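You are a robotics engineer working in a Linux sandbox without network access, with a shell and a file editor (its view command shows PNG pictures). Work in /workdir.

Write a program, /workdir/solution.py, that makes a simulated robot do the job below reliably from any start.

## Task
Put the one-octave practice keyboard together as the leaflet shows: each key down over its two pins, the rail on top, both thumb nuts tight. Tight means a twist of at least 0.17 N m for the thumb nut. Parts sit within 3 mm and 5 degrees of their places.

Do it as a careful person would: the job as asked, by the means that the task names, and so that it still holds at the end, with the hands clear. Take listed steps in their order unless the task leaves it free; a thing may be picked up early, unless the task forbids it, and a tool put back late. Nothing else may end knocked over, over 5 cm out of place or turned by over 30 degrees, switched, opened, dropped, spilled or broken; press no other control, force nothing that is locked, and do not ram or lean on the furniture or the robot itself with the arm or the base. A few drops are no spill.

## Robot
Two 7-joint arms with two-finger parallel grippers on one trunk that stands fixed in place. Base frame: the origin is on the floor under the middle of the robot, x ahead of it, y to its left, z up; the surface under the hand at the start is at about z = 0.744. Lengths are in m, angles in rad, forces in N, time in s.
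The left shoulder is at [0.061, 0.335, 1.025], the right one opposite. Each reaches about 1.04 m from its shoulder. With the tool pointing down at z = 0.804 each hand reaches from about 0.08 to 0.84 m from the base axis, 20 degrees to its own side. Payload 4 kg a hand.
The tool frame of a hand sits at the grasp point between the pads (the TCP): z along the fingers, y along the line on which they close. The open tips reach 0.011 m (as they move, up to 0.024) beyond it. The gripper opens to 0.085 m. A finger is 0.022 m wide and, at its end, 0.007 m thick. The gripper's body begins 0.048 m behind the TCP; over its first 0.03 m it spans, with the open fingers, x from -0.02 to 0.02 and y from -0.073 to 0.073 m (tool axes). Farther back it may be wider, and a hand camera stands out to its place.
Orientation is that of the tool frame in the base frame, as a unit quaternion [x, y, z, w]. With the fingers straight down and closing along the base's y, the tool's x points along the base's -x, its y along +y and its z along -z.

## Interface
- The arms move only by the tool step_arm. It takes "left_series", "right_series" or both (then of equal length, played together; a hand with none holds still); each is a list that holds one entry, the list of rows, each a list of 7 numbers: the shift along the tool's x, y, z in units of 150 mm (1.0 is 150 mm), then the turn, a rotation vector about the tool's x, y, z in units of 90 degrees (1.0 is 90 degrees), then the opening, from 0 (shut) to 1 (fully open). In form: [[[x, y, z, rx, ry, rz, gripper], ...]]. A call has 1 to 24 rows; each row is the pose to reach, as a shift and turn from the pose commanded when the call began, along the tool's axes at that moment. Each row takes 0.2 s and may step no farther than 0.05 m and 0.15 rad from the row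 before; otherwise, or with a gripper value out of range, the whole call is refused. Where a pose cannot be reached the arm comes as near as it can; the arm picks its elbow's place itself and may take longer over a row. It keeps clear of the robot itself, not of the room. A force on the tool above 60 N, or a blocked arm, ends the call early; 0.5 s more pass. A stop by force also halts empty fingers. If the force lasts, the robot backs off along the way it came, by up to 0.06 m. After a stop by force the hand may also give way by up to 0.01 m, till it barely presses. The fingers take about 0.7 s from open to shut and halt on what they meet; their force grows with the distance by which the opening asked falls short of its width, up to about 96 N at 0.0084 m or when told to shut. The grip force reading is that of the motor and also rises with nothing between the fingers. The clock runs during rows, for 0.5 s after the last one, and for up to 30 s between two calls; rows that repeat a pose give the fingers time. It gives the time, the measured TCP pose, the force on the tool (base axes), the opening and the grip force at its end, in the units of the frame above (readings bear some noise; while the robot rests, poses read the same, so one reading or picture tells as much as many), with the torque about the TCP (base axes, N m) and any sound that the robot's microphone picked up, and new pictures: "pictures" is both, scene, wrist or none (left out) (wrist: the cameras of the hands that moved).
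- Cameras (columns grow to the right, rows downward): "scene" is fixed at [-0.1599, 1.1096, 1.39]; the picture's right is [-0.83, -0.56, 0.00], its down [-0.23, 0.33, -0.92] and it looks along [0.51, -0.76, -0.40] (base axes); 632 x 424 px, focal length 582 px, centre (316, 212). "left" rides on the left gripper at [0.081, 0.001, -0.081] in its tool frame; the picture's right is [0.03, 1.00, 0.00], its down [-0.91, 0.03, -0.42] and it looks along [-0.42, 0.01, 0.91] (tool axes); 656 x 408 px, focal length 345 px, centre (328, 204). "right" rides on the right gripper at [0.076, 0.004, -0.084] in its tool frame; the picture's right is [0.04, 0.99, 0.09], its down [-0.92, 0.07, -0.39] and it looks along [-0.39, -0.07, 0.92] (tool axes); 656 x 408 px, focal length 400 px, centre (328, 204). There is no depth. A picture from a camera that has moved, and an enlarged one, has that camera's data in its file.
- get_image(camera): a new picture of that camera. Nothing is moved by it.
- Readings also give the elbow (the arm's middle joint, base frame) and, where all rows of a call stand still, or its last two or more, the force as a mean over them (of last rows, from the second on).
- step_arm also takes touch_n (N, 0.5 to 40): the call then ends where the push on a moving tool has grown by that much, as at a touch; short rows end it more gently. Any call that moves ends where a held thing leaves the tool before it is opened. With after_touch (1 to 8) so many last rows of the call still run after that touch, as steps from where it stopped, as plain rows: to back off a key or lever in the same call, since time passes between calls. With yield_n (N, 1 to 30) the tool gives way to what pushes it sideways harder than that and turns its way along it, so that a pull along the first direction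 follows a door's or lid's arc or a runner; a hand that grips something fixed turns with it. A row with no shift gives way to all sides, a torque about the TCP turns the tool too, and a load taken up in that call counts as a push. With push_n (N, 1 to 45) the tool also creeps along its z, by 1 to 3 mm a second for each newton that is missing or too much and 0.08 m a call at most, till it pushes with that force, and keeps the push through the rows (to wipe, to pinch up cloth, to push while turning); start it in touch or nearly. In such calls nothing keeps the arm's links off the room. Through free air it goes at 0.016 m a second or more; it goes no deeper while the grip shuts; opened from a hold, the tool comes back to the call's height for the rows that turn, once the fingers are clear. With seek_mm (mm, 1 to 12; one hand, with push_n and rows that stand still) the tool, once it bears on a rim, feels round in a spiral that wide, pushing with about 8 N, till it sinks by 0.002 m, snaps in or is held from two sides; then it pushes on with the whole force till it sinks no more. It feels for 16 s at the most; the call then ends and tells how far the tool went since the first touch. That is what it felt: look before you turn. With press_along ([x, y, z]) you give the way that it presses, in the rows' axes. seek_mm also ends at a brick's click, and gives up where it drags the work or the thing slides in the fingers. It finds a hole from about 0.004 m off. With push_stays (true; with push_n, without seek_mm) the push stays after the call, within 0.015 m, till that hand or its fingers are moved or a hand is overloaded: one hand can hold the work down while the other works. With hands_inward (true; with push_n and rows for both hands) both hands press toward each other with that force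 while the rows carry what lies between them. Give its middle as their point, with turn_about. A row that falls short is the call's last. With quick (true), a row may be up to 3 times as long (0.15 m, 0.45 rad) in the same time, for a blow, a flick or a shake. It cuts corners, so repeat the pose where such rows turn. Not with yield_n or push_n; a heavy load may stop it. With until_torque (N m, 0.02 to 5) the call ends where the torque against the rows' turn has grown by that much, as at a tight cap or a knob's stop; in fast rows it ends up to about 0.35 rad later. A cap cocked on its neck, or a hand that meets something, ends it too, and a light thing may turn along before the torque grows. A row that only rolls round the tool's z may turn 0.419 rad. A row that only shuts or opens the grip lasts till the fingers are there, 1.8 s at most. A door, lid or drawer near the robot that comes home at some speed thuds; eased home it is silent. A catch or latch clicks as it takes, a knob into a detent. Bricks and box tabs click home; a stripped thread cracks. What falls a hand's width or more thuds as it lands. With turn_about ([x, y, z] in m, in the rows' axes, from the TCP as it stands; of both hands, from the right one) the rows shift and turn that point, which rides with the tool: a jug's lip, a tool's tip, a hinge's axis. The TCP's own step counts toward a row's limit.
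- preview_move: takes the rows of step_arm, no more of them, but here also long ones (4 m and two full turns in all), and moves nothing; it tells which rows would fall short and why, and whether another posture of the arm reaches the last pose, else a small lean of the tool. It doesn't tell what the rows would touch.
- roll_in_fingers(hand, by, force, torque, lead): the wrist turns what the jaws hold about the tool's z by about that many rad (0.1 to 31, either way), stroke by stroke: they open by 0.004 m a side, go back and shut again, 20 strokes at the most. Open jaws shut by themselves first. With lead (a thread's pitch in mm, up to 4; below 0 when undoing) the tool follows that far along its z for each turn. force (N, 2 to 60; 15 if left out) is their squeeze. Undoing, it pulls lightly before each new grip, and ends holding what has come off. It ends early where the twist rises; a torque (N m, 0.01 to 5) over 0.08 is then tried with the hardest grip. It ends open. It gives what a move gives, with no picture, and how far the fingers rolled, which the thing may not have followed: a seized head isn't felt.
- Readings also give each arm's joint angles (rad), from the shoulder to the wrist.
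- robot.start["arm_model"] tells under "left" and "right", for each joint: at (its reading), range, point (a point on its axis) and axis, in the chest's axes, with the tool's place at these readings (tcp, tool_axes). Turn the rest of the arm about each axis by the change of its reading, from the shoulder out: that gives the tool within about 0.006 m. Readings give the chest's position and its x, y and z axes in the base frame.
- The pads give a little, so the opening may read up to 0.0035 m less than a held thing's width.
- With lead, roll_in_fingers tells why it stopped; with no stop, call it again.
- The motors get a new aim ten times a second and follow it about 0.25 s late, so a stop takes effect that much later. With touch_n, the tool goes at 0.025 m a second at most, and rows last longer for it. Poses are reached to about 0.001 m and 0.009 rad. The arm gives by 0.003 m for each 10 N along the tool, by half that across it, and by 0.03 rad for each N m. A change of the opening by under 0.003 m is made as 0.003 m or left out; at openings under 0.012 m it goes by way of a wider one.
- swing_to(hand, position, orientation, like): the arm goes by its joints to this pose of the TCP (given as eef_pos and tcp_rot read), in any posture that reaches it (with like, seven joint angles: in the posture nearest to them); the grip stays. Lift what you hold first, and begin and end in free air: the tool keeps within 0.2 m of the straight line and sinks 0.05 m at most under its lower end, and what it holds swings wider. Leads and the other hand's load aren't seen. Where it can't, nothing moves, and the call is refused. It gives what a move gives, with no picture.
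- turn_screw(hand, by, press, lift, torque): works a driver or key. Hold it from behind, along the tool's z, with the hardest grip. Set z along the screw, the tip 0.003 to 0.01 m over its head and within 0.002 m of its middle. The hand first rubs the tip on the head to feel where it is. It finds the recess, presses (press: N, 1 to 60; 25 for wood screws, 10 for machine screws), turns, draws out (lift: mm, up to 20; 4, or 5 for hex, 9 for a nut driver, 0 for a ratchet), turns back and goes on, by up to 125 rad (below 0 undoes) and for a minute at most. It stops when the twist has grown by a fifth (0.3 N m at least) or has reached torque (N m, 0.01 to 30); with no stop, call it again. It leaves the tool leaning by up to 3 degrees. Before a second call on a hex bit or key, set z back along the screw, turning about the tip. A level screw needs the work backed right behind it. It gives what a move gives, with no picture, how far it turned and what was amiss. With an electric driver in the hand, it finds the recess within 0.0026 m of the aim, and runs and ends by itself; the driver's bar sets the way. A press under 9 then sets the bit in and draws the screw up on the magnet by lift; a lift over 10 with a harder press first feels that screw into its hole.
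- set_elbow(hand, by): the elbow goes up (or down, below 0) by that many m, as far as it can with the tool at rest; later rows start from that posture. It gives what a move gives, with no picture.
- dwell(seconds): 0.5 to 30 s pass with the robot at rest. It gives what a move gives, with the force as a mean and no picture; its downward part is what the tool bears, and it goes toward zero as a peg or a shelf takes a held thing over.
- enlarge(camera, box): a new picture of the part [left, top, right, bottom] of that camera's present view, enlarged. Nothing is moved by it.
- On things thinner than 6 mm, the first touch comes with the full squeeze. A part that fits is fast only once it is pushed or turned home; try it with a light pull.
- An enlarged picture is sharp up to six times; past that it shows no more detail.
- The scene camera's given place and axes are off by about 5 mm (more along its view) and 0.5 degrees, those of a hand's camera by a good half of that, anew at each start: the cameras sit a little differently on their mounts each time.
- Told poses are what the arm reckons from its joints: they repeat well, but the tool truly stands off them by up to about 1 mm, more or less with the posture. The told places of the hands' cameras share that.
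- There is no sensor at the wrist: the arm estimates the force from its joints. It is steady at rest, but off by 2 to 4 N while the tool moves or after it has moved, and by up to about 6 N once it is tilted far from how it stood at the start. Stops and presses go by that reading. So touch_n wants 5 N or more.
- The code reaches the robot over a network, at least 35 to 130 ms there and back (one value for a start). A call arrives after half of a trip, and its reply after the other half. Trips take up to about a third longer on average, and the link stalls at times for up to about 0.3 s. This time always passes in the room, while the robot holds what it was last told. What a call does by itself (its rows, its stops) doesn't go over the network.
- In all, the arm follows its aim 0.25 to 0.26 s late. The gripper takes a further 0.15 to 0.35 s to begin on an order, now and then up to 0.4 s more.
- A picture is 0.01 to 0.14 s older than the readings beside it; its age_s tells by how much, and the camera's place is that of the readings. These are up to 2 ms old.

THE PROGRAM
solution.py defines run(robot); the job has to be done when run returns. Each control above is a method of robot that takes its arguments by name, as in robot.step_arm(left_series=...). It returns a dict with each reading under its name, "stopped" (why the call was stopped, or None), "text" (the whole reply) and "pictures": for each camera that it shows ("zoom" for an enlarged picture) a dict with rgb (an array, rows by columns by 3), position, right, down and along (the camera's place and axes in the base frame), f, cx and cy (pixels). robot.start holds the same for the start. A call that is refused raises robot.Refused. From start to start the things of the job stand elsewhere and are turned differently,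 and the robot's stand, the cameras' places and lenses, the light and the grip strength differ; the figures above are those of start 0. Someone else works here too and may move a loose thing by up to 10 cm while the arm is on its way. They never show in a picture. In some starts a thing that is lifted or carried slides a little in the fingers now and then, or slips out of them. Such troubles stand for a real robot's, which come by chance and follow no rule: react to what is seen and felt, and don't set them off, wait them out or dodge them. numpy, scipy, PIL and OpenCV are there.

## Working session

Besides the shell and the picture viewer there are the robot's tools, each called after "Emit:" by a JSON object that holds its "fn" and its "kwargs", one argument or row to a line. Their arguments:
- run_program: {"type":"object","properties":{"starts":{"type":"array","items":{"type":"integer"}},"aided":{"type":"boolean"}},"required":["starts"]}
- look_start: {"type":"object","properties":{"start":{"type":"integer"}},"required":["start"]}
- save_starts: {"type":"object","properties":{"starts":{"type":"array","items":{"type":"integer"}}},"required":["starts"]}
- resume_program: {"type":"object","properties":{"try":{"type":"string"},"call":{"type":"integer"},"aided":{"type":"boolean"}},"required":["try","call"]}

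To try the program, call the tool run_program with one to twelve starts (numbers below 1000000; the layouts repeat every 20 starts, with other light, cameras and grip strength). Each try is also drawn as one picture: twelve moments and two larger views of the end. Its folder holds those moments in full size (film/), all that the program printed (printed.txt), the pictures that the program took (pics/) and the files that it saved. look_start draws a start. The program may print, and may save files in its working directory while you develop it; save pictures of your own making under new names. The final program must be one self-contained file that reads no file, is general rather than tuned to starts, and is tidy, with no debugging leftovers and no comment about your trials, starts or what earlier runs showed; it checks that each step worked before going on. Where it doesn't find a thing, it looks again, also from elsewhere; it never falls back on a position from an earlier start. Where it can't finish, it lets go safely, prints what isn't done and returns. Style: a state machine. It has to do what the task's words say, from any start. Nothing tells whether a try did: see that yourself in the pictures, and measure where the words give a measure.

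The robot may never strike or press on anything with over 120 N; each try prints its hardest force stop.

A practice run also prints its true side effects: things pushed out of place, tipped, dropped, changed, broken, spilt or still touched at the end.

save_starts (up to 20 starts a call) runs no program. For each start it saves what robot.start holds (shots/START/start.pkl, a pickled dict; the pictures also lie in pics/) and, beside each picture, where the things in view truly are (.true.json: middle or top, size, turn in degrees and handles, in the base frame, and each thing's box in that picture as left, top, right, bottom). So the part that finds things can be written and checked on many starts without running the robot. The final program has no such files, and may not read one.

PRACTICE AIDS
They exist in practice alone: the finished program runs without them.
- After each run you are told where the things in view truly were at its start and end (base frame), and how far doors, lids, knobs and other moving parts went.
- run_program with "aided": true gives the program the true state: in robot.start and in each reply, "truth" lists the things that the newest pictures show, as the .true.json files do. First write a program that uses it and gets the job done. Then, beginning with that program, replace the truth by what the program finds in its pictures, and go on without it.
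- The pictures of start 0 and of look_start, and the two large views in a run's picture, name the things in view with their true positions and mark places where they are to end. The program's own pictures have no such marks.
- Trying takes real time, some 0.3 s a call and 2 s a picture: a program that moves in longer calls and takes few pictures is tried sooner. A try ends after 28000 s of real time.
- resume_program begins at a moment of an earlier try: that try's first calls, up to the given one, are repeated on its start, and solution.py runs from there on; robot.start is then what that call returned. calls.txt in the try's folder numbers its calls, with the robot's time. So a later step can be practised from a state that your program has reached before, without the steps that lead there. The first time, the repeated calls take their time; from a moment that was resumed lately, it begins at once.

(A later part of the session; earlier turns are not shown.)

```bash
cd /workdir && cat src/00_head.py src/10_shapes.py src/20_view.py
```

```text
"""Assembles the one-octave practice keyboard: twelve keys, the rail and two thumb nuts.

The parts are found in the hand cameras' pictures by fitting their shapes to colours and edges. The
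cameras are calibrated on the keyboard frame. A state machine then takes the parts in the leaflet's
order, measures each in the fingers, sets it on its pins or studs and checks that it sits there.
"""
import colorsys
import itertools
from collections import Counter, namedtuple
from enum import Enum
from functools import cached_property

import cv2
import numpy as np
from scipy import ndimage
from scipy.spatial.transform import Rotation

MM = 0.001
X, Y, Z = np.eye(3)
RANDOM = np.random.default_rng(0)


# ---------------------------------------------------------------------------------------- geometry

def unit(v):
    return v / np.maximum(np.linalg.norm(v, axis=-1, keepdims=True), 1e-12)


def turn(vector):
    """The rotation matrix of a rotation vector (or of an array of them)."""
    return Rotation.from_rotvec(vector).as_matrix()


def rotvec(matrix):
    return Rotation.from_matrix(matrix).as_rotvec()


def wrap(angle):
    return (angle + np.pi) % (2 * np.pi) - np.pi


def heading(v):
    return np.arctan2(v[1], v[0])


def mm(*values):
    return np.array(values, float) * MM


class Pose:
    """A rigid placement: the axes R and the origin p."""

    def __init__(self, R=None, p=(0, 0, 0)):
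        self.R = np.eye(3) if R is None else np.array(R, float)
        self.p = np.array(p, float)

    def __call__(self, points):
        return points @ self.R.T + self.p

    def __matmul__(self, other):
        return Pose(self.R @ other.R, self(other.p))

    def inv(self):
        return Pose(self.R.T, -self.p @ self.R)

    def shifted(self, by):
        return Pose(self.R, self.p + by)

    def turned(self, vector, about=None):
        about = self.p if about is None else about
        R = turn(vector)
        return Pose(R @ self.R, about + R @ (self.p - about))

    def minus(self, other):
        """The shift and the turn that lead from the other pose to this one."""
        return np.r_[self.p - other.p, rotvec(self.R @ other.R.T)]

    def plus(self, step):
        return Pose(turn(step[3:]) @ self.R, self.p + step[:3])


# ------------------------------------------------------------------------------------------- parts
# Sizes are in mm at scale 1. x runs from the front of the keyboard to its rear and is 0 at the
# balance pins, y runs to the left, z up from a part's underside.

WOOD, WHITE, BLACK, BROWN, BRASS, FELT, SHADED_WOOD, SHADED_BRASS, TABLE, DARK = range(10)

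HEAD_PITCH = 22.63
PIN_Y = np.r_[3.5 - (np.arange(5) + 0.5) * 3 / 5, 0.5 - (np.arange(7) + 0.5) * 4 / 7] * HEAD_PITCH
WHITE_SEATS = dict(C=0, D=2, E=4, F=5, G=7, A=9, B=11)
HEAD_Y = {note: (3 - k) * HEAD_PITCH - PIN_Y[seat] for k, (note, seat) in enumerate(WHITE_SEATS.items())}
WEIGHT_X = dict(C=87.6, D=85.6, E=83.7, F=81.8, G=79.8, A=77.9, B=75.9, black=82.0)
STICKER_X = -135.7
STICKER_HUE = dict(C=359, D=30, E=54, F=129, G=189, A=229, B=290)
REAR_PIN_X, PIN_TOP, BED, CHEEK_TOP = 106.0, 57.0, 24.3, 42.0
STUD_X, STUD_Y, STUD_TOP, THREAD_TOP = -22.9, 90.55, 70.6, 64.3
KEY_HALF, KEY_TOP, RAIL_TOP, NUT_RADIUS, NUT_TOP, COLLAR = 6.0, 15.1, 17.0, 11.7, 14.1, 4.5


class Shape:
    """What a part looks like: points along its edges, spots on its faces, and solid boxes, the main one first."""

    def __init__(self, telltale):
        self.telltale, self.edges, self.spots, self.boxes = telltale, [], [], []

    def edge(self, a, b, face, other_face, radius=0.0):
        a, b = np.array(a, float), np.array(b, float)
        count = int(np.ceil(1.3 * np.linalg.norm(b - a) ** 0.6))
        for t in np.arange(1, count + 1) / (count + 1):
            self.edges.append(np.r_[(a + (b - a) * t) * MM, unit(b - a), face, other_face, radius * MM])

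    def outline(self, x, y, z, faces=(Z, Z, Z, Z), up=Z):
        corners = [(x[0], y[0], z), (x[1], y[0], z), (x[1], y[1], z), (x[0], y[1], z)]
        for k in range(4):
            self.edge(corners[k], corners[(k + 1) % 4], up, faces[k])

    def stripe(self, x, y, z):
        for at in x:
            self.edge((at, y[0], z), (at, y[1], z), Z, Z)

    def ring(self, x, y, z, radius, count, up=Z, solid=False):
        for angle in np.arange(count) * 2 * np.pi / count:
            out = np.array([np.cos(angle), np.sin(angle), 0])
            self.edges.append(np.r_[mm(x, y, z) + out * radius * MM, np.cross(Z, out), up, out if solid else up, 0])

    def rod(self, x, y, z, radius):
        for side in (-radius, radius):
            self.edge((x, y, z[0]), (x, y, z[1]), Z, -Z, side)

    def paint(self, material, xs, ys, zs, face=Z):
        for point in itertools.product(*map(np.atleast_1d, (xs, ys, zs))):
            self.spots.append(np.r_[mm(*point), face, material])

    def coat(self, material, xs, y, z):
        """Spots along the middle of the four long faces of a box."""
        for side, k in ((-1, 0), (1, 1)):
            self.paint(material, xs, y[k], np.mean(z), Y * side)
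            self.paint(material, xs, np.mean(y), z[k], Z * side)

    def solid(self, x, y, z):
        self.boxes.append(np.transpose([x, y, z]) * MM)

    def box(self, x, y, z):
        self.solid(x, y, z)
        self.outline(x, y, z[1], (-Y, X, Y, -X))
        if z[0] == 0:
            self.outline(x, y, 0, (-Y, X, Y, -X), -Z)
        for i, j in itertools.product((0, 1), repeat=2):
            self.edge((x[i], y[j], z[0]), (x[i], y[j], z[1]), X * (2 * i - 1), Y * (2 * j - 1))

    def slot(self, x, half, top):
        for z, up in ((top, Z), (0, -Z)):
            self.outline((x - half, x + half), (-2.05, 2.05), z, (up,) * 4, up)

    def done(self):
        self.edges, self.spots, self.boxes = map(np.array, (self.edges, self.spots, self.boxes))
        return self

    def joined(self, other, pose):
        """This shape with the colours and the solids of another one that sits on it."""
        both = Shape(self.telltale)
        both.edges = self.edges
        both.spots = np.r_[self.spots, np.c_[pose(other.spots[:, :3]), other.spots[:, 3:6] @ pose.R.T, other.spots[:, 6]]]
        both.boxes = np.r_[self.boxes, np.sort(pose(other.boxes), axis=1)]
        return both

    @cached_property
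    def skin(self):
        return surface_points(self.boxes)


def surface_points(boxes, spacing=4 * MM):
    points = []
    for low, high in boxes:
        grid = np.stack(np.meshgrid(*(np.linspace(a, b, int((b - a) / spacing) + 2) for a, b in zip(low, high))), -1)
        points.append(grid[((grid == low) | (grid == high)).any(-1)])
    return np.concatenate(points)


def box_distance(points, boxes):
    """How far each point is from the nearest of the boxes; below 0 inside one."""
    out = np.maximum(boxes[:, 0] - points[..., None, :], points[..., None, :] - boxes[:, 1])
    return (np.linalg.norm(np.maximum(out, 0), axis=-1) + np.minimum(out.max(-1), 0)).min(-1)


def key_shape(name):
    shape = Shape(BLACK if name == "black" else WHITE)
    width, height, weight = (-KEY_HALF, KEY_HALF), (0, KEY_TOP), WEIGHT_X[name]
    if name == "black":
        cap = np.linspace(-96, -35, 7)
        shape.box((-104, 115.3), width, height)
        shape.solid((-100, -31.9), (-4.8, 4.8), (KEY_TOP - 0.5, 26.6))
        shape.outline((-99.1, -31.9), (-4.8, 4.8), 26.6, (-Y, X, Y, -X))
        shape.stripe([-31.9], width, KEY_TOP)
        shape.paint(BLACK, cap, 0, 26.6)
        shape.paint(WOOD, cap, 0, 0, -Z)
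        for side in (-1, 1):
            shape.edge((-31.9, KEY_HALF * side, 0), (-31.9, KEY_HALF * side, KEY_TOP), Y * side, Y * side)
            shape.edge((-31.9, 4.8 * side, KEY_TOP), (-31.9, 4.8 * side, 26.6), X, Y * side)
            shape.paint(BLACK, cap, KEY_HALF * side, 9, Y * side)
        shape.slot(0, 2.7, KEY_TOP)
    else:
        y, head = HEAD_Y[name], [-146, -124, -117, -110]
        shape.box((-106.3, 115.3), width, height)
        shape.box((-148.9, -105.8), (y - 10.7, y + 10.7), height)
        shape.box((-12.5, 12.5), width, (KEY_TOP - 0.5, 24.7))
        shape.stripe([-29.8], width, KEY_TOP)
        shape.ring(STICKER_X, y, KEY_TOP, 7.0, 12)
        shape.coat(WHITE, head, (y - 10.7, y + 10.7), height)
        shape.paint(WHITE, head, y + np.copysign(8.3, y), 0, -Z)
        shape.paint(WHITE, np.linspace(-96, -33, 6), 0, KEY_TOP)
        shape.slot(0, 2.7, 24.7)
    shape.box((weight - 11.3, weight + 11.3), (-5.2, 5.2), (KEY_TOP - 0.5, 22.5))
    shape.coat(BRASS, weight + np.array([-7, 0, 7]), (-5.2, 5.2), (KEY_TOP, 22.5))
    shape.coat(WOOD, [-24, -18, 18, 30, 42, 54], width, height)
    shape.slot(REAR_PIN_X, 4.0, KEY_TOP)
    return shape.done()


def rail_shape():
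    shape = Shape(BROWN)
    shape.box((-100.1, 100.1), (-7.1, 7.1), (0, RAIL_TOP))
    shape.coat(BROWN, np.r_[-97, np.linspace(-80, 80, 9), 97], (-7.1, 7.1), (0, RAIL_TOP))
    for x, (z, up) in itertools.product((-STUD_Y, STUD_Y), ((0, -Z), (RAIL_TOP, Z))):
        shape.ring(x, 0, z, 3.4, 12, up)
    return shape.done()


def nut_shape():
    shape = Shape(BRASS)
    for x, y in ((11.1, 3.5), (8.3, 8.3), (3.5, 11.1)):
        shape.solid((-x, x), (-y, y), (COLLAR, NUT_TOP))
    shape.solid((-4.6, 4.6), (-4.6, 4.6), (0, NUT_TOP))
    shape.rod(0, 0, (COLLAR, NUT_TOP), NUT_RADIUS)
    shape.rod(0, 0, (0, COLLAR), 6.5)
    shape.ring(0, 0, 0, 6.5, 16, -Z, solid=True)
    for z, bore_z, up in ((COLLAR, 0, -Z), (NUT_TOP, NUT_TOP, Z)):
        shape.ring(0, 0, z, NUT_RADIUS, 31, up, solid=True)
        shape.ring(0, 0, bore_z, 3.2, 16, up)
    for angle in np.arange(10) * np.pi / 5:
        out = np.array([np.cos(angle), np.sin(angle), 0])
        shape.paint(BRASS, *out[:2] * NUT_RADIUS, [7, 11], out)
        shape.paint(BRASS, *out[:2] * 8, NUT_TOP)
        shape.paint(BRASS, *out[:2] * 9, COLLAR, -Z)
    return shape.done()


def frame_shape():
    shape = Shape(FELT)
    inside, across = (-80.4, 80.4), np.linspace(-66, 66, 5)
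    shape.solid((-160, 119), (-81, 81), (0, 16))
    for side in (-1, 1):
        shape.box((-159.8, 118.5), sorted((80.4 * side, 99.7 * side)), (0, CHEEK_TOP))
        shape.paint(BROWN, np.linspace(-150, 110, 7), 90 * side, CHEEK_TOP)
        shape.rod(STUD_X, STUD_Y * side, (CHEEK_TOP, STUD_TOP - 1), 2.9)
        shape.ring(STUD_X, STUD_Y * side, STUD_TOP, 2.1, 10)
        shape.solid((STUD_X - 2.1, STUD_X + 2.1), (STUD_Y * side - 2.1, STUD_Y * side + 2.1), (CHEEK_TOP, STUD_TOP))
    for x, z in (((-142.2, -127.8), 18.8), ((-100.5, -88.5), 19.6), ((95.3, 115.3), 22.9)):
        shape.stripe(x, inside, z)
        shape.paint(FELT, x[0] + 6, across, z)
    shape.stripe((-8.4, 8.4), inside, 21.9)
    shape.stripe((-160, -150.8), inside, 22.9)
    shape.paint(WOOD, [-114, -75, -35, 35, 75], across[::2], 16)
    for y in PIN_Y:
        shape.ring(0, y, 23.4, 4.9, 10)
        for x, top in ((0, PIN_TOP), (REAR_PIN_X, 51.1)):
            shape.rod(x, y, (BED, top - 2), 1.55)
            shape.ring(x, y, top, 0.75, 4)
            shape.solid((x - 1.2, x + 1.2), (y - 1.2, y + 1.2), (16, top))
    for y in np.arange(-3, 4) * HEAD_PITCH:
        shape.outline((-159.5, -152.3), (y - 6.9, y + 6.9), 22.9)
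    return shape.done()


def board_shape(rib_end):
    """A board with two ribs, on which parts are laid out."""
    shape = Shape(WOOD)
    shape.box((-139, 139), (-153.5, 153.5), (0.1, 7.8))
    for side in (-1, 1):
        shape.box((69.5 * side - 1.6, 69.5 * side + 4.6), (rib_end, 143.7), (7.3, 15.5))
        for material, beyond, z in ((WOOD, -25, 7.8), (WOOD, -6, 7.8), (TABLE, 9, 0), (TABLE, 25, 0)):
            shape.paint(material, (139 + beyond) * side, np.linspace(-120, 120, 6), z)
            shape.paint(material, np.linspace(-110, 110, 6), (153.5 + beyond) * side, z)
    return shape.done()


SHAPES = {name: key_shape(name) for name in WEIGHT_X}
SHAPES.update(rail=rail_shape(), nut=nut_shape(), frame=frame_shape())
SHAPES.update(left_board=board_shape(-143.7), right_board=board_shape(-100.3))


class Part:
    """A shape at a place. All parts share the scale that is measured on the frame."""

    def __init__(self, name, pose, scale, shape=None, certainty=0.0):
        self.name, self.pose, self.scale, self.certainty = name, pose, scale, certainty
        self.shape = shape or SHAPES[name]

    def at(self, pose):
        return Part(self.name, pose, self.scale, self.shape)

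    @cached_property
    def skin(self):
        return self.pose(self.shape.skin * self.scale)

    def point(self, x, y, z):
        return self.pose(mm(x, y, z) * self.scale)

    def hides(self, points, eye):
        """Which of the points lie behind this part as seen from the eye."""
        back = self.pose.inv()
        start = back(points)[:, None] / self.scale
        way = back(eye) / self.scale - start + 1e-12
        near = (self.shape.boxes[:, 0] + 0.2 * MM - start) / way
        far = (self.shape.boxes[:, 1] - 0.2 * MM - start) / way
        return (np.maximum(np.minimum(near, far).max(2), 0) < np.maximum(near, far).min(2)).any(1)

    def distance(self, other):
        """How far the other part's surface is from this part; below 0 where it reaches into it."""
        return box_distance(self.pose.inv()(other.skin), self.shape.boxes * self.scale).min()

    def overlaps(self, other, share):
        """Whether more than that share of this part's core lies in the other part."""
        low, high = self.shape.boxes.transpose(1, 0, 2)
        core = (low + high) / 2 + np.linspace(-0.45, 0.45, 9)[:, None, None] * (high - low) * X
        core = (other.pose.inv() @ self.pose)(core * self.scale)
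        return np.mean(box_distance(core, other.shape.boxes * other.scale) < 1.5 * MM) > share


# ---------------------------------------------------------------------------------------- pictures

# For each material the mean and the spread of log(red / green), log(blue / green) and log(brightness).
LOOKS = np.float32([[0.16, -0.30, 0.05, 0.07, 0.12, 0.20], [0.00, -0.01, 0.33, 0.05, 0.05, 0.18],
                    [-0.02, 0.03, -0.90, 0.06, 0.07, 0.40], [0.20, -0.11, -0.48, 0.08, 0.09, 0.22],
                    [0.18, -0.98, 0.14, 0.09, 0.27, 0.22], [0.75, 0.07, -0.70, 0.17, 0.13, 0.28],
                    [0.27, -0.50, -0.90, 0.11, 0.20, 0.40], [0.24, -0.85, -0.45, 0.09, 0.15, 0.22],
                    [-0.25, 0.18, -0.20, 0.13, 0.12, 0.30]])


def fingertip(gap):
    """How far the fingertips reach beyond the TCP at this opening."""
    return 0.024 - 0.013 * ((gap - 0.01) / 0.075) ** 2


def finger_boxes(gap):
    """Pads, finger backs and links as boxes (low corner, high corner) in the tool frame."""
    boxes = np.array([[(-11, 0, -40), (11, 7.5, 0)], [(-8, 7, -45), (8, 15, -7)],
                      [(-15, 0, -70), (15, 33, -42)], [(-20, 0, -130), (20, 58, -68)]]) * MM
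    boxes += [0, gap / 2, fingertip(gap)]
    return np.concatenate([boxes, np.sort(boxes * [1, -1, 1], axis=1)])


def sample(image, pixels, how=cv2.INTER_LINEAR):
    """The image's values at an array of pixel positions."""
    flat = pixels.reshape(-1, 2).astype(np.float32)
    grid = np.resize(flat, (len(flat) // 512 + 1, 512, 2))
    values = cv2.remap(image, grid, None, how, borderMode=cv2.BORDER_REPLICATE)
    return values.reshape(-1, *image.shape[2:])[:len(flat)].reshape(pixels.shape[:-1] + image.shape[2:])


def told_pose(picture):
    axes = np.transpose([picture["right"], picture["down"], picture["along"]])
    return Pose(Rotation.from_matrix(axes).as_matrix(), picture["position"])


class Camera:
    """A hand camera: its told place on the tool, and how it truly sits against that."""

    def __init__(self, mount):
        self.mount, self.error = mount, Pose()


class View:
    """One picture of a hand camera."""

    def __init__(self, picture, camera, gap):
        self.camera, self.gap, self.told = camera, gap, told_pose(picture)
        self.f, self.centre = picture["f"], np.array([picture["cx"], picture["cy"]]) - 0.5
        self.image = cv2.GaussianBlur(np.float32(picture["rgb"]), (0, 0), 0.7)
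        self.level = np.percentile(self.image.mean(2), 75)
        self.place()

    def place(self, nudge=np.zeros(6)):
        """Sets the camera's pose from its calibration, and masks the fingers and the border."""
        self.pose = (self.told @ self.camera.error).plus(nudge)
        self.tool = self.pose @ (self.camera.mount @ self.camera.error).inv()
        self.free = np.zeros(self.image.shape[:2], np.uint8)
        self.free[3:-3, 3:-3] = 1
        for box in finger_boxes(self.gap):
            corners = np.array(list(itertools.product(*(box + [[-0.7 * MM], [0.7 * MM]]).T)))
            pixels = self.project(self.tool(corners))[0]
            cv2.fillConvexPoly(self.free, cv2.convexHull(np.int32(pixels)), 0)

    @cached_property
    def materials(self):
        """For each material, a map of how well the pixels agree with it, from -1 to 1."""
        red, green, blue = np.log((self.image + 12) / np.float32(self.level + 12)).transpose(2, 0, 1)
        colour = np.array([red - green, blue - green, (red + green) / 2])
        odds = np.array([(1 + (((colour - look[:3]) / look[3:]) ** 2).sum(0) / 8) ** -5.5 / look[3:].prod() ** 0.6
                         for look in LOOKS[:, :, None, None]])
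        odds /= odds.sum(0)
        odds[WOOD] += 0.5 * (odds[SHADED_WOOD] + odds[SHADED_BRASS])
        odds[BRASS] += 0.5 * odds[SHADED_BRASS]
        dark = np.maximum(odds[BLACK], np.clip((-0.7 - colour[2]) / 0.4, 0, 1) ** 3)
        return 2 * np.array([*odds, dark]) ** 0.35 - 1

    @cached_property
    def grain(self):
        """Edge strength and direction at each pixel, as a complex number with twice the edge's angle."""
        slope = cv2.Sobel(self.image, -1, 1, 0) + 1j * cv2.Sobel(self.image, -1, 0, 1)
        return -(slope ** 2).sum(2) / ((np.abs(slope) ** 2).sum(2) + np.float32(0.5 * self.level) ** 2)

    def project(self, points):
        local = (points - self.pose.p) @ self.pose.R
        depth = np.maximum(local[..., 2], 0.005)
        return local[..., :2] * (self.f / depth)[..., None] + self.centre, depth

    def rays(self, pixels):
        flat = (pixels - self.centre) / self.f
        return np.concatenate([flat, np.ones_like(flat[..., :1])], axis=-1) @ self.pose.R.T

    def on_level(self, pixels, z):
        rays = self.rays(pixels)
        return self.pose.p + rays * (z - self.pose.p[2]) / np.minimum(rays[..., 2:], -0.05)

    def shows(self, points, parts=()):
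        seen = sample(self.free, self.project(points)[0], cv2.INTER_NEAREST) > 0
        for part in parts:
            seen[seen] = ~part.hides(points[seen], self.pose.p)
        return seen


def visible_edges(part, view, others=()):
    """The part's edge points that the view shows, and the edges' directions there."""
    points, along, face, other_face, radius = np.split(part.shape.edges, [3, 6, 9, 12], axis=1)
    sight = unit(part.pose.inv()(view.pose.p) / part.scale - points)
    facing = np.maximum((sight * face).sum(1), (sight * other_face).sum(1)) > 0.1
    points = part.pose((points + radius * unit(np.cross(along, sight))) * part.scale)[facing]
    seen = view.shows(points, [part, *others])
    return points[seen], along[facing][seen] @ part.pose.R.T


def visible_spots(part, view, others=()):
    """The part's spots that the view shows, and their materials. Flanks tell only that black is dark."""
    spots, face, material = np.split(part.shape.spots, [3, 6], axis=1)
    spots, face, material = part.pose(spots * part.scale), face @ part.pose.R.T, material[:, 0].astype(int)
    lit, facing = face[:, 2] > 0.5, (unit(view.pose.p - spots) * face).sum(1) > 0.25
    seen = (lit | (material == BLACK)) & facing & view.shows(spots, [part, *others])
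    return spots[seen], np.where(lit, material, DARK)[seen]


def match_edges(part, view, reach, others=()):
    """Looks for the part's edges within reach of where they should show.

    Gives the edge points, how their offsets change as they move (pixels per m), their offsets
    (pixels) and weights, which are 0 where no edge shows.
    """
    points, along = visible_edges(part, view, others)
    if not len(points):
        return points, points, np.zeros(0), np.zeros(0)
    pixels, depth = view.project(points)
    tangent = unit(view.project(points + along * 1e-4)[0] - pixels)
    normal = tangent[:, ::-1] * [1, -1]
    slope = np.c_[normal * view.f, -((pixels - view.centre) * normal).sum(1)] @ view.pose.R.T / depth[:, None]
    span = np.clip(reach * view.f / depth, 1.2, 30)
    steps = np.arange(-int(2.5 * span.max()) - 2, int(2.5 * span.max()) + 3) / 2
    line = pixels[:, None] + steps[:, None] * normal[:, None]
    profile = sum(sample(view.image, line + k * tangent[:, None], cv2.INTER_CUBIC) for k in (-0.7, 0.7)) / 2
    contrast = np.linalg.norm(profile[:, 2:] - profile[:, :-2], axis=2) / view.level
    before, here, after, steps = contrast[:, :-2], contrast[:, 1:-1], contrast[:, 2:], steps[2:-2]
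    peak = (here > before) & (here >= after) & (here > 0.035) & (sample(view.free, line[:, 2:-2]) > 0)
    merit = peak * np.sqrt(here) * np.exp(-(steps / span[:, None]) ** 2)
    best = np.arange(len(points)), merit.argmax(1)
    offset = steps[best[1]] + 0.25 * (before - after)[best] / np.minimum((before - 2 * here + after)[best], -1e-6)
    weight = peak[best] * np.minimum(here[best] / 0.15, 1) / (np.maximum(span / 3, 0.5) ** 2 + offset ** 2)
    return points, slope, np.where(peak[best], offset, 99.0), weight


def fit(part, views, reaches, leeway, others=(), guess=None):
    """The part moved so that its edges lie on those in the views.

    The reaches (mm) narrow from round to round; leeway tells how far it may shift (mm) and turn
    (mrad) from the guess, along and about the base axes.
    """
    guess, stiffness = guess or part.pose, mm(*leeway) ** -2
    for reach in mm(*reaches):
        normal, pull = np.diag(stiffness), stiffness * guess.minus(part.pose)
        for view in views:
            points, slope, offset, weight = match_edges(part, view, reach, others)
            rows = np.c_[slope, np.cross(points - part.pose.p, slope)]
            normal += rows.T @ (rows * weight[:, None]) / 4
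            pull += rows.T @ (weight * offset) / 4
        part = part.at(part.pose.plus(np.linalg.solve(normal, pull)))
    return part


def support(part, views, others=()):
    """The share of the part's visible edge points that lie on an edge in the views."""
    hits = []
    for view in views:
        _, slope, offset, _ = match_edges(part, view, 0.7 * MM, others)
        hits.extend(np.abs(offset) < np.maximum(0.8, 0.45 * MM * np.linalg.norm(slope, axis=1)))
    return np.sum(hits) / (len(hits) + 10)


def likeness(part, view, R, p, others=()):
    """How well colours and edges in the view agree with the part at each of many poses like its own."""
    spots, materials = visible_spots(part, view, others)
    edges, along = visible_edges(part, view, others)
    axes = np.float32(view.pose.R.T @ R).reshape(-1, 3)
    points = np.float32(part.pose.inv()(np.r_[spots, edges]))
    local = (axes @ points.T).reshape(len(R), 3, -1) + np.float32(view.pose.inv()(p))[:, :, None]
    flat = local[:, :2] / np.maximum(local[:, 2:], 0.005)
    height, width = view.free.shape
    column, row = (np.clip(flat[:, k] * view.f + float(view.centre[k] + 0.5), 0, size - 1).astype(int)
                   for k, size in enumerate((width, height)))
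    index, count = row * width + column, len(spots)
    free = view.free.take(index)
    colours = view.materials.take(index[:, :count] + materials * height * width)
    way = (axes @ np.float32(along @ part.pose.R).T).reshape(len(R), 3, -1)
    way = way[:, :2] - way[:, 2:] * flat[:, :, count:]
    way = (way[:, 0] - 1j * way[:, 1]) ** 2
    lines = (view.grain.take(index[:, count:]) * way).real / (np.abs(way) + 1e-9)
    return ((colours * free[:, :count]).sum(1) / (count + 4)
            + 2 * (lines * free[:, count:]).sum(1) / (len(edges) + 20)) / 3


def search(part, views, spread, others=(), rounds=6):
    """The best of random poses near the part's, drawn ever closer (mm and mrad, along its own axes)."""
    spread, merit = mm(*spread), 0.0
    for _ in range(rounds):
        steps = RANDOM.normal(size=(200, 6)) * spread * (RANDOM.random((200, 6)) < 0.7)
        steps[0] = 0
        R, p = part.pose.R @ turn(steps[:, 3:]), part.pose(steps[:, :3])
        merits = sum(likeness(part, view, R, p, others) for view in views)
        best = merits.argmax()
        part, merit, spread = part.at(Pose(R[best], p[best])), merits[best], spread * 0.7
    return part, merit


def calibrate(views, sightings):
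    """Fits the frame's pose and scale together with how the cameras truly sit on the hands.

    The sightings are the frame as each view shows it by itself.
    """
    frame = sightings[0].at(Pose(turn(Z * heading(sightings[0].pose.R[:, 0])), sightings[0].pose.p))
    cameras = list(dict.fromkeys(view.camera for view in views))
    leeway = [(50, 50, 50, 1, 1, 200)] + [(4, 4, 4, 6, 6, 6)] * len(cameras) + [(0.4,) * 3 + (0.8,) * 3] * len(views)
    stiffness = np.r_[mm(*np.ravel(leeway)), 0.03] ** -2
    total = np.zeros(len(stiffness))
    sums = total[6:-1].reshape(-1, 6)
    for view, seen, nudge in zip(views, sightings, sums[len(cameras):]):
        nudge[:] = (frame.pose @ seen.pose.inv() @ view.pose).minus(view.told)
        view.place(nudge)
    for reach in mm(1.5, 2, 2, 1.5, 1, 1, 1):
        normal, pull = np.diag(stiffness), -stiffness * total
        for k, view in enumerate(views):
            points, slope, offset, weight = match_edges(frame, view, reach)
            arm, lever = points - frame.pose.p, np.cross(points - view.pose.p, slope)
            rows = np.zeros((len(points), len(leeway), 6))
            rows[:, 0] = np.c_[slope, np.cross(arm, slope)]
            rows[:, 1 + cameras.index(view.camera)] = -np.c_[slope @ view.pose.R, lever @ view.pose.R]
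            rows[:, 1 + len(cameras) + k] = -np.c_[slope, lever]
            rows = np.c_[rows.reshape(len(points), 6 * len(leeway)), (slope * arm).sum(1)]
            normal += rows.T @ (rows * weight[:, None]) / 10
            pull += rows.T @ (weight * offset) / 10
        step = np.linalg.solve(normal, pull)
        total += step
        frame = Part("frame", frame.pose.plus(step[:6]), frame.scale * (1 + step[-1]))
        for camera, error in zip(cameras, sums):
            camera.error = Pose().plus(error)
        for view, nudge in zip(views, sums[len(cameras):]):
            view.place(nudge)
    return frame
```

```bash
cd /workdir && cat src/25_find.py src/30_hand.py
```

```text
# ----------------------------------------------------------------------------------- finding parts

def sure_from(part):
    """The quality from which a sighting counts. The plainer the part looks, the more it takes."""
    if part.name == "rail" and abs(part.pose.R[2, 2]) < 0.8:
        return 0.86
    if part.name == "nut" and abs(part.pose.R[2, 2]) < 0.9:
        return 0.72
    return 0.66 if part.name in ("rail", "nut") else 0.62


def beyond_doubt(part):
    return part.certainty > sure_from(part) + 0.14


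def guesses(name, scale, view, roll, material, heights, count=4000):
    """Random poses that put a material of the part on pixels of it, and the points where it then lies."""
    odds = cv2.erode(np.maximum(view.materials[material] - 0.2, 0) ** 2 * view.free, np.ones((3, 3)))
    patches = ndimage.label(odds)[0].ravel()
    odds = odds.ravel() / np.sqrt(np.bincount(patches)[patches] + 300) + 1e-12
    rows, columns = np.divmod(RANDOM.choice(len(odds), count, p=odds / odds.sum()), view.free.shape[1])
    grain = ndimage.uniform_filter(view.grain, 19)[rows, columns] ** 0.5
    pixels, z = np.c_[columns, rows], RANDOM.uniform(*heights, (count, 1))
    anchors = view.on_level(pixels, z)
    way = view.on_level(pixels + np.c_[grain.real, grain.imag], z) - anchors
    half_turns = RANDOM.choice({"frame": (0.5, 1.5), "nut": np.arange(0, 2, 0.125)}.get(name, (0, 1)), count)
    lying = turn(X * roll)
    R = turn(np.outer(heading(way.T) + RANDOM.normal(0, 0.03, count) + np.pi * half_turns, Z)) @ lying
    spots = SHAPES[name].spots[SHAPES[name].spots[:, 6] == material]
    upward = spots[:, 3:6] @ lying[2]
    on_top = spots[upward > upward.max() - 0.3, :3] * scale
    p = anchors - np.einsum("nij,nj->ni", R, RANDOM.choice(on_top, count))
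    return R, p, R @ on_top.mean(0) + p


def upturned_guesses(scale, view, table):
    """Poses of a key on its back that put its two slots on dark dots, and the points midway between them."""
    grey, line = view.image.mean(2), np.ones((1, 15), np.uint8)
    strokes = (line, line.T, np.eye(11, dtype=np.uint8), np.eye(11, dtype=np.uint8)[::-1].copy())
    darkness = np.min([cv2.morphologyEx(grey, cv2.MORPH_BLACKHAT, stroke) for stroke in strokes], axis=0)
    darkness = cv2.GaussianBlur(darkness, (0, 0), 1.5) * view.free
    peaks = np.argsort(darkness * (darkness == ndimage.maximum_filter(darkness, 9)), axis=None)[-80:]
    dots = view.on_level(np.transpose(np.divmod(peaks, grey.shape[1])[::-1]), table + 0.045) - view.pose.p
    balance, rear = (dots[k] for k in np.nonzero(1 - np.eye(len(dots))))
    nearer = REAR_PIN_X * MM * scale / np.linalg.norm(rear - balance, axis=1, keepdims=True)
    fitting = np.argsort(np.abs(np.log(nearer[:, 0])))[:1500]
    balance, rear = (view.pose.p + (ends * nearer)[fitting] for ends in (balance, rear))
    return turn(np.outer(heading((rear - balance).T), Z)) @ turn(X * np.pi), balance, (balance + rear) / 2


def rough_likeness(name, scale, view, roll, R, p):
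    """The likeness of poses all over the view, going by what shows of the part in the view's middle."""
    lying = turn(Z * heading(view.pose.R[:, 0])) @ turn(X * roll)
    return likeness(Part(name, Pose(lying, view.on_level(view.centre, np.median(p[:, 2]))), scale), view, R, p)


def sight_frame(frame, view):
    """The frame as this view alone shows it, near where it is expected."""
    frame, _ = search(frame, [view], (8, 8, 12, 10, 10, 25), rounds=8)
    return fit(frame, [view], (3, 3, 2, 2, 1.5, 1, 1), (20, 20, 20, 20, 20, 50))


def find_frame(view, table):
    R, p, _ = guesses("frame", 1.0, view, 0, FELT, (table, table + 0.045))
    merits = rough_likeness("frame", 1.0, view, 0, R, p)
    found = [sight_frame(Part("frame", Pose(R[k], p[k]), 1.0), view) for k in np.argsort(-merits)[:3]]
    return max(found, key=lambda frame: support(frame, [view]))


def find_board(side, frame, views):
    """The board on that side of the frame, or None if the views do not show it."""
    beside = Part("left_board" if side > 0 else "right_board", frame.pose @ Pose(p=mm(-30, 300 * side, 0)), frame.scale)
    if not in_sight(beside, views, frame):
        return None
    found = [search(beside, views, (50, 40, 0, 0, 0, 150), [frame], rounds=10)[0] for _ in range(3)]
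    found = [fit(board, views, (3, 2, 1.5, 1), (10, 10, 0.5, 1, 1, 50), [frame]) for board in found]
    board = max(found, key=lambda board: support(board, views, [frame]))
    return board if quality(board, views, [frame]) > 0.35 else None


def sticker_notes(key, views, others=()):
    """The notes that the colour of a white key's sticker may stand for: all, where no view shows it."""
    y = HEAD_Y[key.name]
    patch = np.array([key.point(STICKER_X + dx, y + dy, KEY_TOP) for dx in range(-4, 5) for dy in range(-4, 5)])
    plain = key.point(-115, y, KEY_TOP)
    tints = []
    for view in views:
        if unit(view.pose.p - plain) @ key.pose.R[:, 2] > 0.35 and view.shows(np.r_[patch, [plain]], others).all():
            tint = sample(view.image, view.project(patch)[0]) / sample(view.image + 1, view.project(plain)[0])
            tints.append(tint[np.argsort(np.ptp(tint, axis=1))[-25:]].mean(0))
    hue, saturation, _ = colorsys.rgb_to_hsv(*np.median(tints or [np.ones(3)], axis=0))
    return [note for note, own in STICKER_HUE.items() if saturation < 0.2 or abs(wrap(np.radians(own - 360 * hue))) < 0.7]


def settle(part, views, others, wanted):
    """The part fitted closely from a rough pose, with its certainty and, if it is a white key, its note."""
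    spread = (4, 4, 4, 100, 100, 200) if part.name == "nut" else (8, 3, 3, 200, 30, 30)
    part, _ = search(part, views, spread, others, rounds=4)
    names = sticker_notes(part, views, others) if part.name in STICKER_HUE else [part.name]
    results = []
    for name in [name for name in names if name in wanted] or names:
        near, _ = search(Part(name, part.pose, part.scale), views, np.multiply(spread, 0.6), others, rounds=4)
        results.append(fit(near, views, (2, 1.5, 1, 1), (6, 6, 6, 200, 200, 200), others))
        results[-1].certainty = quality(results[-1], views, others)
    return max(results, key=lambda result: result.certainty)


def refine(part, views, others):
    """The part fitted to close views. Its depth and its slope are the least sure, so several are tried."""
    tilt, depth = 1 if part.name == "nut" else 30, views[-1].tool.R[:, 2]
    hinge = np.cross(depth, part.pose.R[:, 0]) * tilt * MM
    starts = [search(part, views, (2, 2, 2, 0, 0, 5), others, rounds=3)[0]]
    starts += [part.at(part.pose.turned(hinge * slope).shifted(depth * deeper))
               for slope in (0, -1.4, 1.4) for deeper in mm(0, -4, 4)]
    fits = [fit(start, views, (2, 2, 1.5, 1, 1, 0.7), (3, 3, 3, tilt, tilt, 30), others, part.pose) for start in starts]
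    return max(fits, key=lambda fitted: support(fitted, views, others))


def drooped(part, grip, views):
    """A held part as it hangs in the views: it may have swivelled between the jaws."""
    pivot = part.pose(grip.middle)
    turns = turn(np.outer(np.linspace(-0.6, 0.6, 241), part.pose.R @ grip.tool.R[:, 1]))
    R, p = turns @ part.pose.R, pivot + turns @ (part.pose.p - pivot)
    best = likeness(part, views[-1], R, p).argmax()
    starts = [search(part.at(Pose(R[best], p[best])), views, (3, 3, 3, 200, 30, 30))[0] for _ in range(6)]
    fits = [fit(start, views, (2, 2, 1.5, 1, 1), (4, 4, 4, 150, 50, 50)) for start in [part] + starts]
    return max(fits, key=lambda fitted: support(fitted, views))


def colour_match(part, views, others, required=()):
    """How well each of the part's materials shows where it should, from 0 to 1."""
    agreement = {material: [] for material in required}
    for view in views:
        spots, materials = visible_spots(part, view, others)
        columns, rows = np.rint(view.project(spots)[0]).astype(int).T
        for material, value in zip(materials, view.materials[materials, rows, columns]):
            agreement.setdefault(BLACK if material == DARK else material, []).append((value + 1) / 2)
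    return np.prod([min(1, 0.2 + 1.3 * np.mean(values)) if values else 0.8 for values in agreement.values()])


def quality(part, views, others):
    """How surely the views show the part at its place, by its edges and its colours, from 0 to 1."""
    return support(part, views, others) * colour_match(part, views, others, [part.shape.telltale])


def in_sight(part, views, frame):
    """Whether enough of the part shows. A nut takes two views: in one, a key's weight can look like it."""
    return sum(view.shows(part.skin[::25], [frame]).mean() > 0.7 for view in views) > (part.name == "nut")


def can_lie_there(part, frame, solids):
    """Whether the part is neither in the table, nor in the air, nor in something else."""
    height = part.skin[:, 2].min() - frame.pose.p[2]
    borne = height > -0.006 and (height < 0.045 or frame.distance(part) < 0.01)
    return borne and not any(part.overlaps(thing, 0.15) for thing in solids)


def rolls(name):
    """The turns about its length with which a part lies on each of its faces."""
    return np.array({"rail": [0, 1], "nut": [0, 1, 2]}.get(name, [0, 1, -1, 2])) * np.pi / 2


def nut_turned(nut, R):
    """The nut with these axes, and with its head where it was."""
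    head = mm(0, 0, (COLLAR + NUT_TOP) / 2) * nut.scale
    return nut.at(Pose(R, nut.pose(head) - R @ head))


def rolled(part, roll):
    """A key or the rail lying on another face, with its upper face where it was."""
    core, along = part.shape.boxes[0] * part.scale, part.pose.R[:, 0]
    across = unit(np.cross(Z, along))
    R = np.transpose([along, across, np.cross(along, across)]) @ turn(X * roll)
    rise = (core[1] - core[0])[[np.abs(part.pose.R[2]).argmax(), np.abs(R[2]).argmax()]] @ [0.5, -0.5]
    return part.at(Pose(R, part.pose(core.mean(0)) - R @ core.mean(0) + Z * rise))


def settle_any_way(part, views, others, wanted):
    """The best fit of the part at its place, on whichever face it lies or leans."""
    if part.name == "nut":
        angles = np.array([(0, 0), (0, 4), *itertools.product(range(8), (1, 2, 3))]) * np.pi / 4
        rivals = [nut_turned(part, turn(Z * yaw) @ turn(X * roll)) for yaw, roll in angles]
    else:
        rivals = [rolled(part, roll + lean) for lean in (0, np.pi / 4) for roll in rolls(part.name)]
    return max([part] + [settle(rival, views, others, wanted) for rival in rivals], key=lambda part: part.certainty)


def squared_up(part, lean=0.17):
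    """A nut or the rail with its axes chosen the usual way. A nut that leans less than that lies flat."""
    R = part.pose.R
    if part.name == "nut":
        axis = Z * np.sign(R[2, 2]) if abs(R[2, 2]) > np.cos(lean) else R[:, 2]
        level = unit(np.cross(Z, axis) + 1e-6 * X)
        R = np.transpose([level, np.cross(axis, level), axis])
    elif part.name == "rail" and R[2, 2] < -0.7:
        R = R @ turn(X * np.pi)
    middle = part.shape.boxes[0].mean(0) * part.scale
    return Part(part.name, Pose(R, part.pose(middle) - R @ middle), part.scale, certainty=part.certainty)


def candidates(name, frame, views):
    """Rough sightings of a part, the likeliest first, each with the eye and the point that gave it away."""
    table, scale, pool = frame.pose.p[2], frame.scale, []
    is_key = name in WEIGHT_X
    for view in views:
        batches = [(roll, guesses(name, scale, view, roll, material, (table + 0.012, table + 0.07)))
                   for roll in rolls(name) for material in [SHAPES[name].telltale] + [BRASS] * is_key]
        if is_key:
            batches.append((np.pi, upturned_guesses(scale, view, table)))
        for roll, (R, p, anchors) in batches:
            merits, pixels = rough_likeness(name, scale, view, roll, R, p), view.project(anchors)[0]
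            while merits.max() > (0.2 if name == "nut" else 0.28):
                k = merits.argmax()
                merit = merits[k] * {0: 1.6, np.pi: 1.15}.get(roll, 1)
                pool.append((merit, Part(name, Pose(R[k], p[k]), scale), view.pose.p, anchors[k]))
                merits[np.linalg.norm(pixels - pixels[k], axis=1) < 14] = 0
    return [entry[1:] for entry in sorted(pool, key=lambda entry: -entry[0])[:600]]


def ranged(part, eye, anchor, views, table):
    """One view tells neither the distance nor the slope of a part: the best of them by all views."""
    ray = (anchor - eye) / (anchor - eye)[2]
    slope, z = (grid.ravel() for grid in np.meshgrid(np.linspace(-0.4, 0.4, 21), np.arange(5, 85, 2.5) * MM))
    tilts = turn(np.outer(slope, unit(np.cross(ray, part.pose.R[:, 0]))))
    R, p = tilts @ part.pose.R, anchor + np.outer(table + z - anchor[2], ray) + tilts @ (part.pose.p - anchor)
    best = (sum(likeness(part, view, R, p) for view in views) - 0.2 * np.abs(slope)).argmax()
    return part.at(Pose(R[best], p[best]))


def find_parts(wanted, frame, views, others):
    """Sure and doubtful sightings of the wanted parts (a count by name), which are all of one kind."""
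    table, solids = frame.pose.p[2], [frame] + others
    name = min(wanted, key=lambda name: abs(HEAD_Y.get(name, 0)))
    sure, doubtful, tried = [], [], 0
    for part, eye, anchor in candidates(name, frame, views):
        unseen = wanted - Counter(part.name for part in sure if beyond_doubt(part))
        if not unseen or len(sure) > sum(wanted.values()) or tried >= len(sure) + 36:
            break
        below = eye + (anchor - eye) * (table - eye[2]) / (anchor - eye)[2]
        if any(thing.hides(below[None], eye).all() for thing in sure + others):
            continue
        part = ranged(part, eye, anchor, views, table)
        if any(part.overlaps(thing, 0.5) for thing in sure + solids):
            continue
        tried += 1
        part = settle(part, views, solids, unseen)
        if part.certainty > 0.3 and (part.pose.R[2, 2] < 0.9 or part.certainty < 0.72 or name == "nut"):
            part = settle_any_way(part, views, solids, unseen)
        if can_lie_there(part, frame, sure + solids):
            is_sure = part.certainty > sure_from(part) and in_sight(part, views, frame)
            (sure if is_sure else doubtful).append(squared_up(part))
    doubtful.sort(key=lambda part: -part.certainty)
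    return sure, [part for part in doubtful if part.certainty > sure_from(part) - 0.27]


# ------------------------------------------------------------------------------------------- hands

WRIST = 0.31
WIDEST = 0.085


class Setback(Exception):
    """Something did not go as expected, and the robot has to take stock again."""


class Slip(Setback):
    """The held part has left the fingers."""


class Stuck(Setback):
    """The arm has run into a joint's limit."""


def facing_down(yaw, pitch=0.0):
    """Tool axes with the fingers down and the camera toward the heading; pitch raises its view."""
    return turn(Z * yaw) @ turn(Y * pitch) @ np.diag([1.0, -1.0, -1.0])


def plumb(tool):
    """The tool swung straight down under its wrist, at the same height."""
    hinge = np.cross(tool.R[:, 2], -Z)
    hanging = tool.turned(unit(hinge) * np.arccos(-tool.R[2, 2]), tool(-Z * WRIST))
    return Pose(hanging.R, [*hanging.p[:2], tool.p[2]])


class Hand:
    """One arm with its gripper and camera."""

    def __init__(self, robot, name):
        self.robot, self.name = robot, name
        self.side = 1 if name == "left" else -1
        self.shoulder = np.add(robot.start["arm_model"][name]["point"][1], robot.start["chest position"])
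        self.home = Pose(facing_down(0), self.shoulder + [0.4, 0.22 * self.side, 0.055])
        self.read(robot.start)
        self.camera = Camera(self.pose.inv() @ told_pose(robot.start["pictures"][name]))
        self.opening, self.gripping = WIDEST, False

    def read(self, reply):
        self.reply = reply
        self.pose = self.aim = Pose(Rotation.from_quat(reply[self.name + "_tcp_rot"]).as_matrix(),
                                    reply[self.name + "_eef_pos"])
        self.gap = reply[self.name + "_finger_gap"]
        self.joints = np.array(reply[self.name + "_joint angles"])

    def stretch(self, pose):
        return np.linalg.norm(pose(-Z * WRIST) - self.shoulder)

    def reaches(self, pose, stretch=0.71):
        """Whether the arm gets there with its elbow up and bent."""
        length = self.stretch(pose)
        along = (pose(-Z * WRIST) - self.shoulder) / length
        if not 0.25 < length < stretch or heading(along) * self.side < -1.15:
            return False
        bend = np.arccos((0.314 ** 2 + length ** 2 - 0.421 ** 2) / (2 * 0.314 * length))
        forearm = along * np.cos(bend) - unit(Z - along * along[2]) * np.sin(bend)
        return forearm @ pose.R[:, 2] > np.cos(1.95)

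    def play(self, poses, **options):
        """Runs through the poses in one call, and tells whether the tool got to the last one."""
        steps = [self.aim.inv() @ pose for pose in poses]
        rows = [[*step.p / 0.15, *rotvec(step.R) / (np.pi / 2), np.clip(self.opening / WIDEST, 0, 1)] for step in steps]
        self.read(self.robot.step_arm(**{self.name + "_series": [np.array(rows).tolist()]}, **options))
        miss = self.pose.minus(poses[-1])
        arrived = not self.reply["stopped"] and np.linalg.norm(miss[:3]) < 0.005 and np.linalg.norm(miss[3:]) < 0.025
        if arrived and "push_n" not in options:
            self.aim = poses[-1].plus(0.35 * miss)
        if self.gripping and (self.gap < self.opening + 0.002 or "left the tool" in (self.reply["stopped"] or "")):
            self.gripping = False
            raise Slip("the part slipped out of the fingers")
        return arrived

    def path(self, goals, stride):
        """Poses along straight ways through the goals, turning the way round that the wrist allows."""
        poses, start, roll = [], self.aim, self.joints[6]
        for goal in goals:
            q = Rotation.from_matrix(goal.R @ start.R.T).as_quat()
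            spin = wrap(2 * np.arctan2(q[2], q[3]))
            swept = wrap(heading(goal(-Z * WRIST) - self.shoulder) - heading(start(-Z * WRIST) - self.shoulder))
            if abs(spin) > 0.6 and abs(roll - self.side * (spin - swept)) > np.pi:
                spin += self.side * np.copysign(2 * np.pi, roll - self.side * (spin - swept))
            tilt = rotvec(turn(-Z * spin) @ goal.R @ start.R.T)
            count = int(max(np.linalg.norm(goal.p - start.p) / stride, (abs(spin) + np.linalg.norm(tilt)) / 0.12)) + 1
            for t in np.arange(1, count + 1) / count:
                R = turn(Z * spin * t) @ turn(tilt * t) @ start.R
                wrist_straight = (R - (1 - t) * start.R - t * goal.R)[:, 2] * [WRIST, WRIST, 0]
                pose = Pose(R, start.p + (goal.p - start.p) * t + wrist_straight)
                step = pose.minus(poses[-1] if poses else start)
                poses += [pose.plus(-step / 2), pose] if np.linalg.norm(step[:3]) > 0.045 else [pose]
            start, roll = goal, roll - self.side * (spin - swept)
        return poses

    def move(self, *goals, stride=0.03, **options):
        poses = self.path(goals, stride)
        return all(self.play(poses[k:k + 24], **options) for k in range(0, len(poses), 24))

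    def go(self, *goals, stride=0.03):
        """A move through free air that has to succeed."""
        for goal in goals:
            if np.abs(goal.minus(self.aim)).max() < 1e-4 or self.move(goal, stride=stride):
                continue
            if self.reply["stopped"] or not self.move(goal, stride=stride):
                raise Setback(self.reply["stopped"]) if self.reply["stopped"] else Stuck("the arm does not get there")

    def swing(self, goal, **options):
        orientation = Rotation.from_matrix(goal.R).as_quat().tolist()
        self.read(self.robot.swing_to(hand=self.name, position=goal.p.tolist(), orientation=orientation, **options))

    @property
    def wound_up(self):
        """Whether the shoulder or the wrist is turned backward, which keeps the arm from reaching across."""
        return abs(self.joints[0]) > (1.7 if self.joints[1] > 0 else 1.0) or self.joints[5] < 0

    def unwind(self):
        """Goes home high above the table and takes the usual posture there.

        With the upper arm upright and the wrist straight, these joints turn while the tool hardly moves.
        """
        upright = Pose(self.home.R, self.shoulder + (self.home.p - self.shoulder) * [0.8, 0.8, 1])
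        self.move(Pose(self.aim.R, [*self.aim.p[:2], self.home.p[2]]))
        if not self.move(upright) and self.pose.p[2] > self.home.p[2] - 0.05:
            self.swing(upright)
        self.go(upright)
        self.read(self.robot.set_elbow(hand=self.name, by=0.3))
        if self.joints[5] < 0:
            wrist = upright(-Z * WRIST)
            hinge = unit(np.cross(wrist - self.shoulder, Z))
            self.go(upright.turned(hinge * (abs(self.joints[5]) - 0.2), wrist))
        self.swing(self.aim, like=[-0.5, 0.15, 0.0, self.joints[3], 0.0, abs(self.joints[5]), 0.5])
        self.go(self.home)

    def feel(self, goal, force=8):
        """Moves slowly until the goal or a touch, and gives the distance that is left."""
        self.move(goal, stride=0.005, touch_n=force)
        return np.linalg.norm(self.pose.p - goal.p)

    def set_fingers(self, opening):
        self.opening, self.gripping = opening, False
        self.play([self.aim] * 4)

    def squeeze(self, width):
        self.set_fingers(width - 0.0075)
        self.gripping = -0.0036 < self.gap - width < 0.0025
        return self.gripping

    def snap(self):
        self.play([self.aim], pictures="wrist")
        pictures = self.reply["pictures"] or self.robot.get_image(camera=self.name)["pictures"]
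        return View(pictures[self.name], self.camera, self.gap)

    def viewpoint(self, target, distance, yaw, pitch=-0.3):
        """A pose within reach from which the camera shows the target."""
        R = facing_down(yaw, pitch)
        pose = Pose(R, target - R @ self.camera.mount(unit(Z - 0.1 * Y) * distance))
        toward_shoulder = unit(np.cross(target - self.shoulder, Z))
        leaning = (pose.turned(toward_shoulder * angle, target) for angle in sorted(np.arange(-0.4, 0.8, 0.05), key=abs))
        return next((pose for pose in leaning if self.reaches(pose, 0.69)), None)
```

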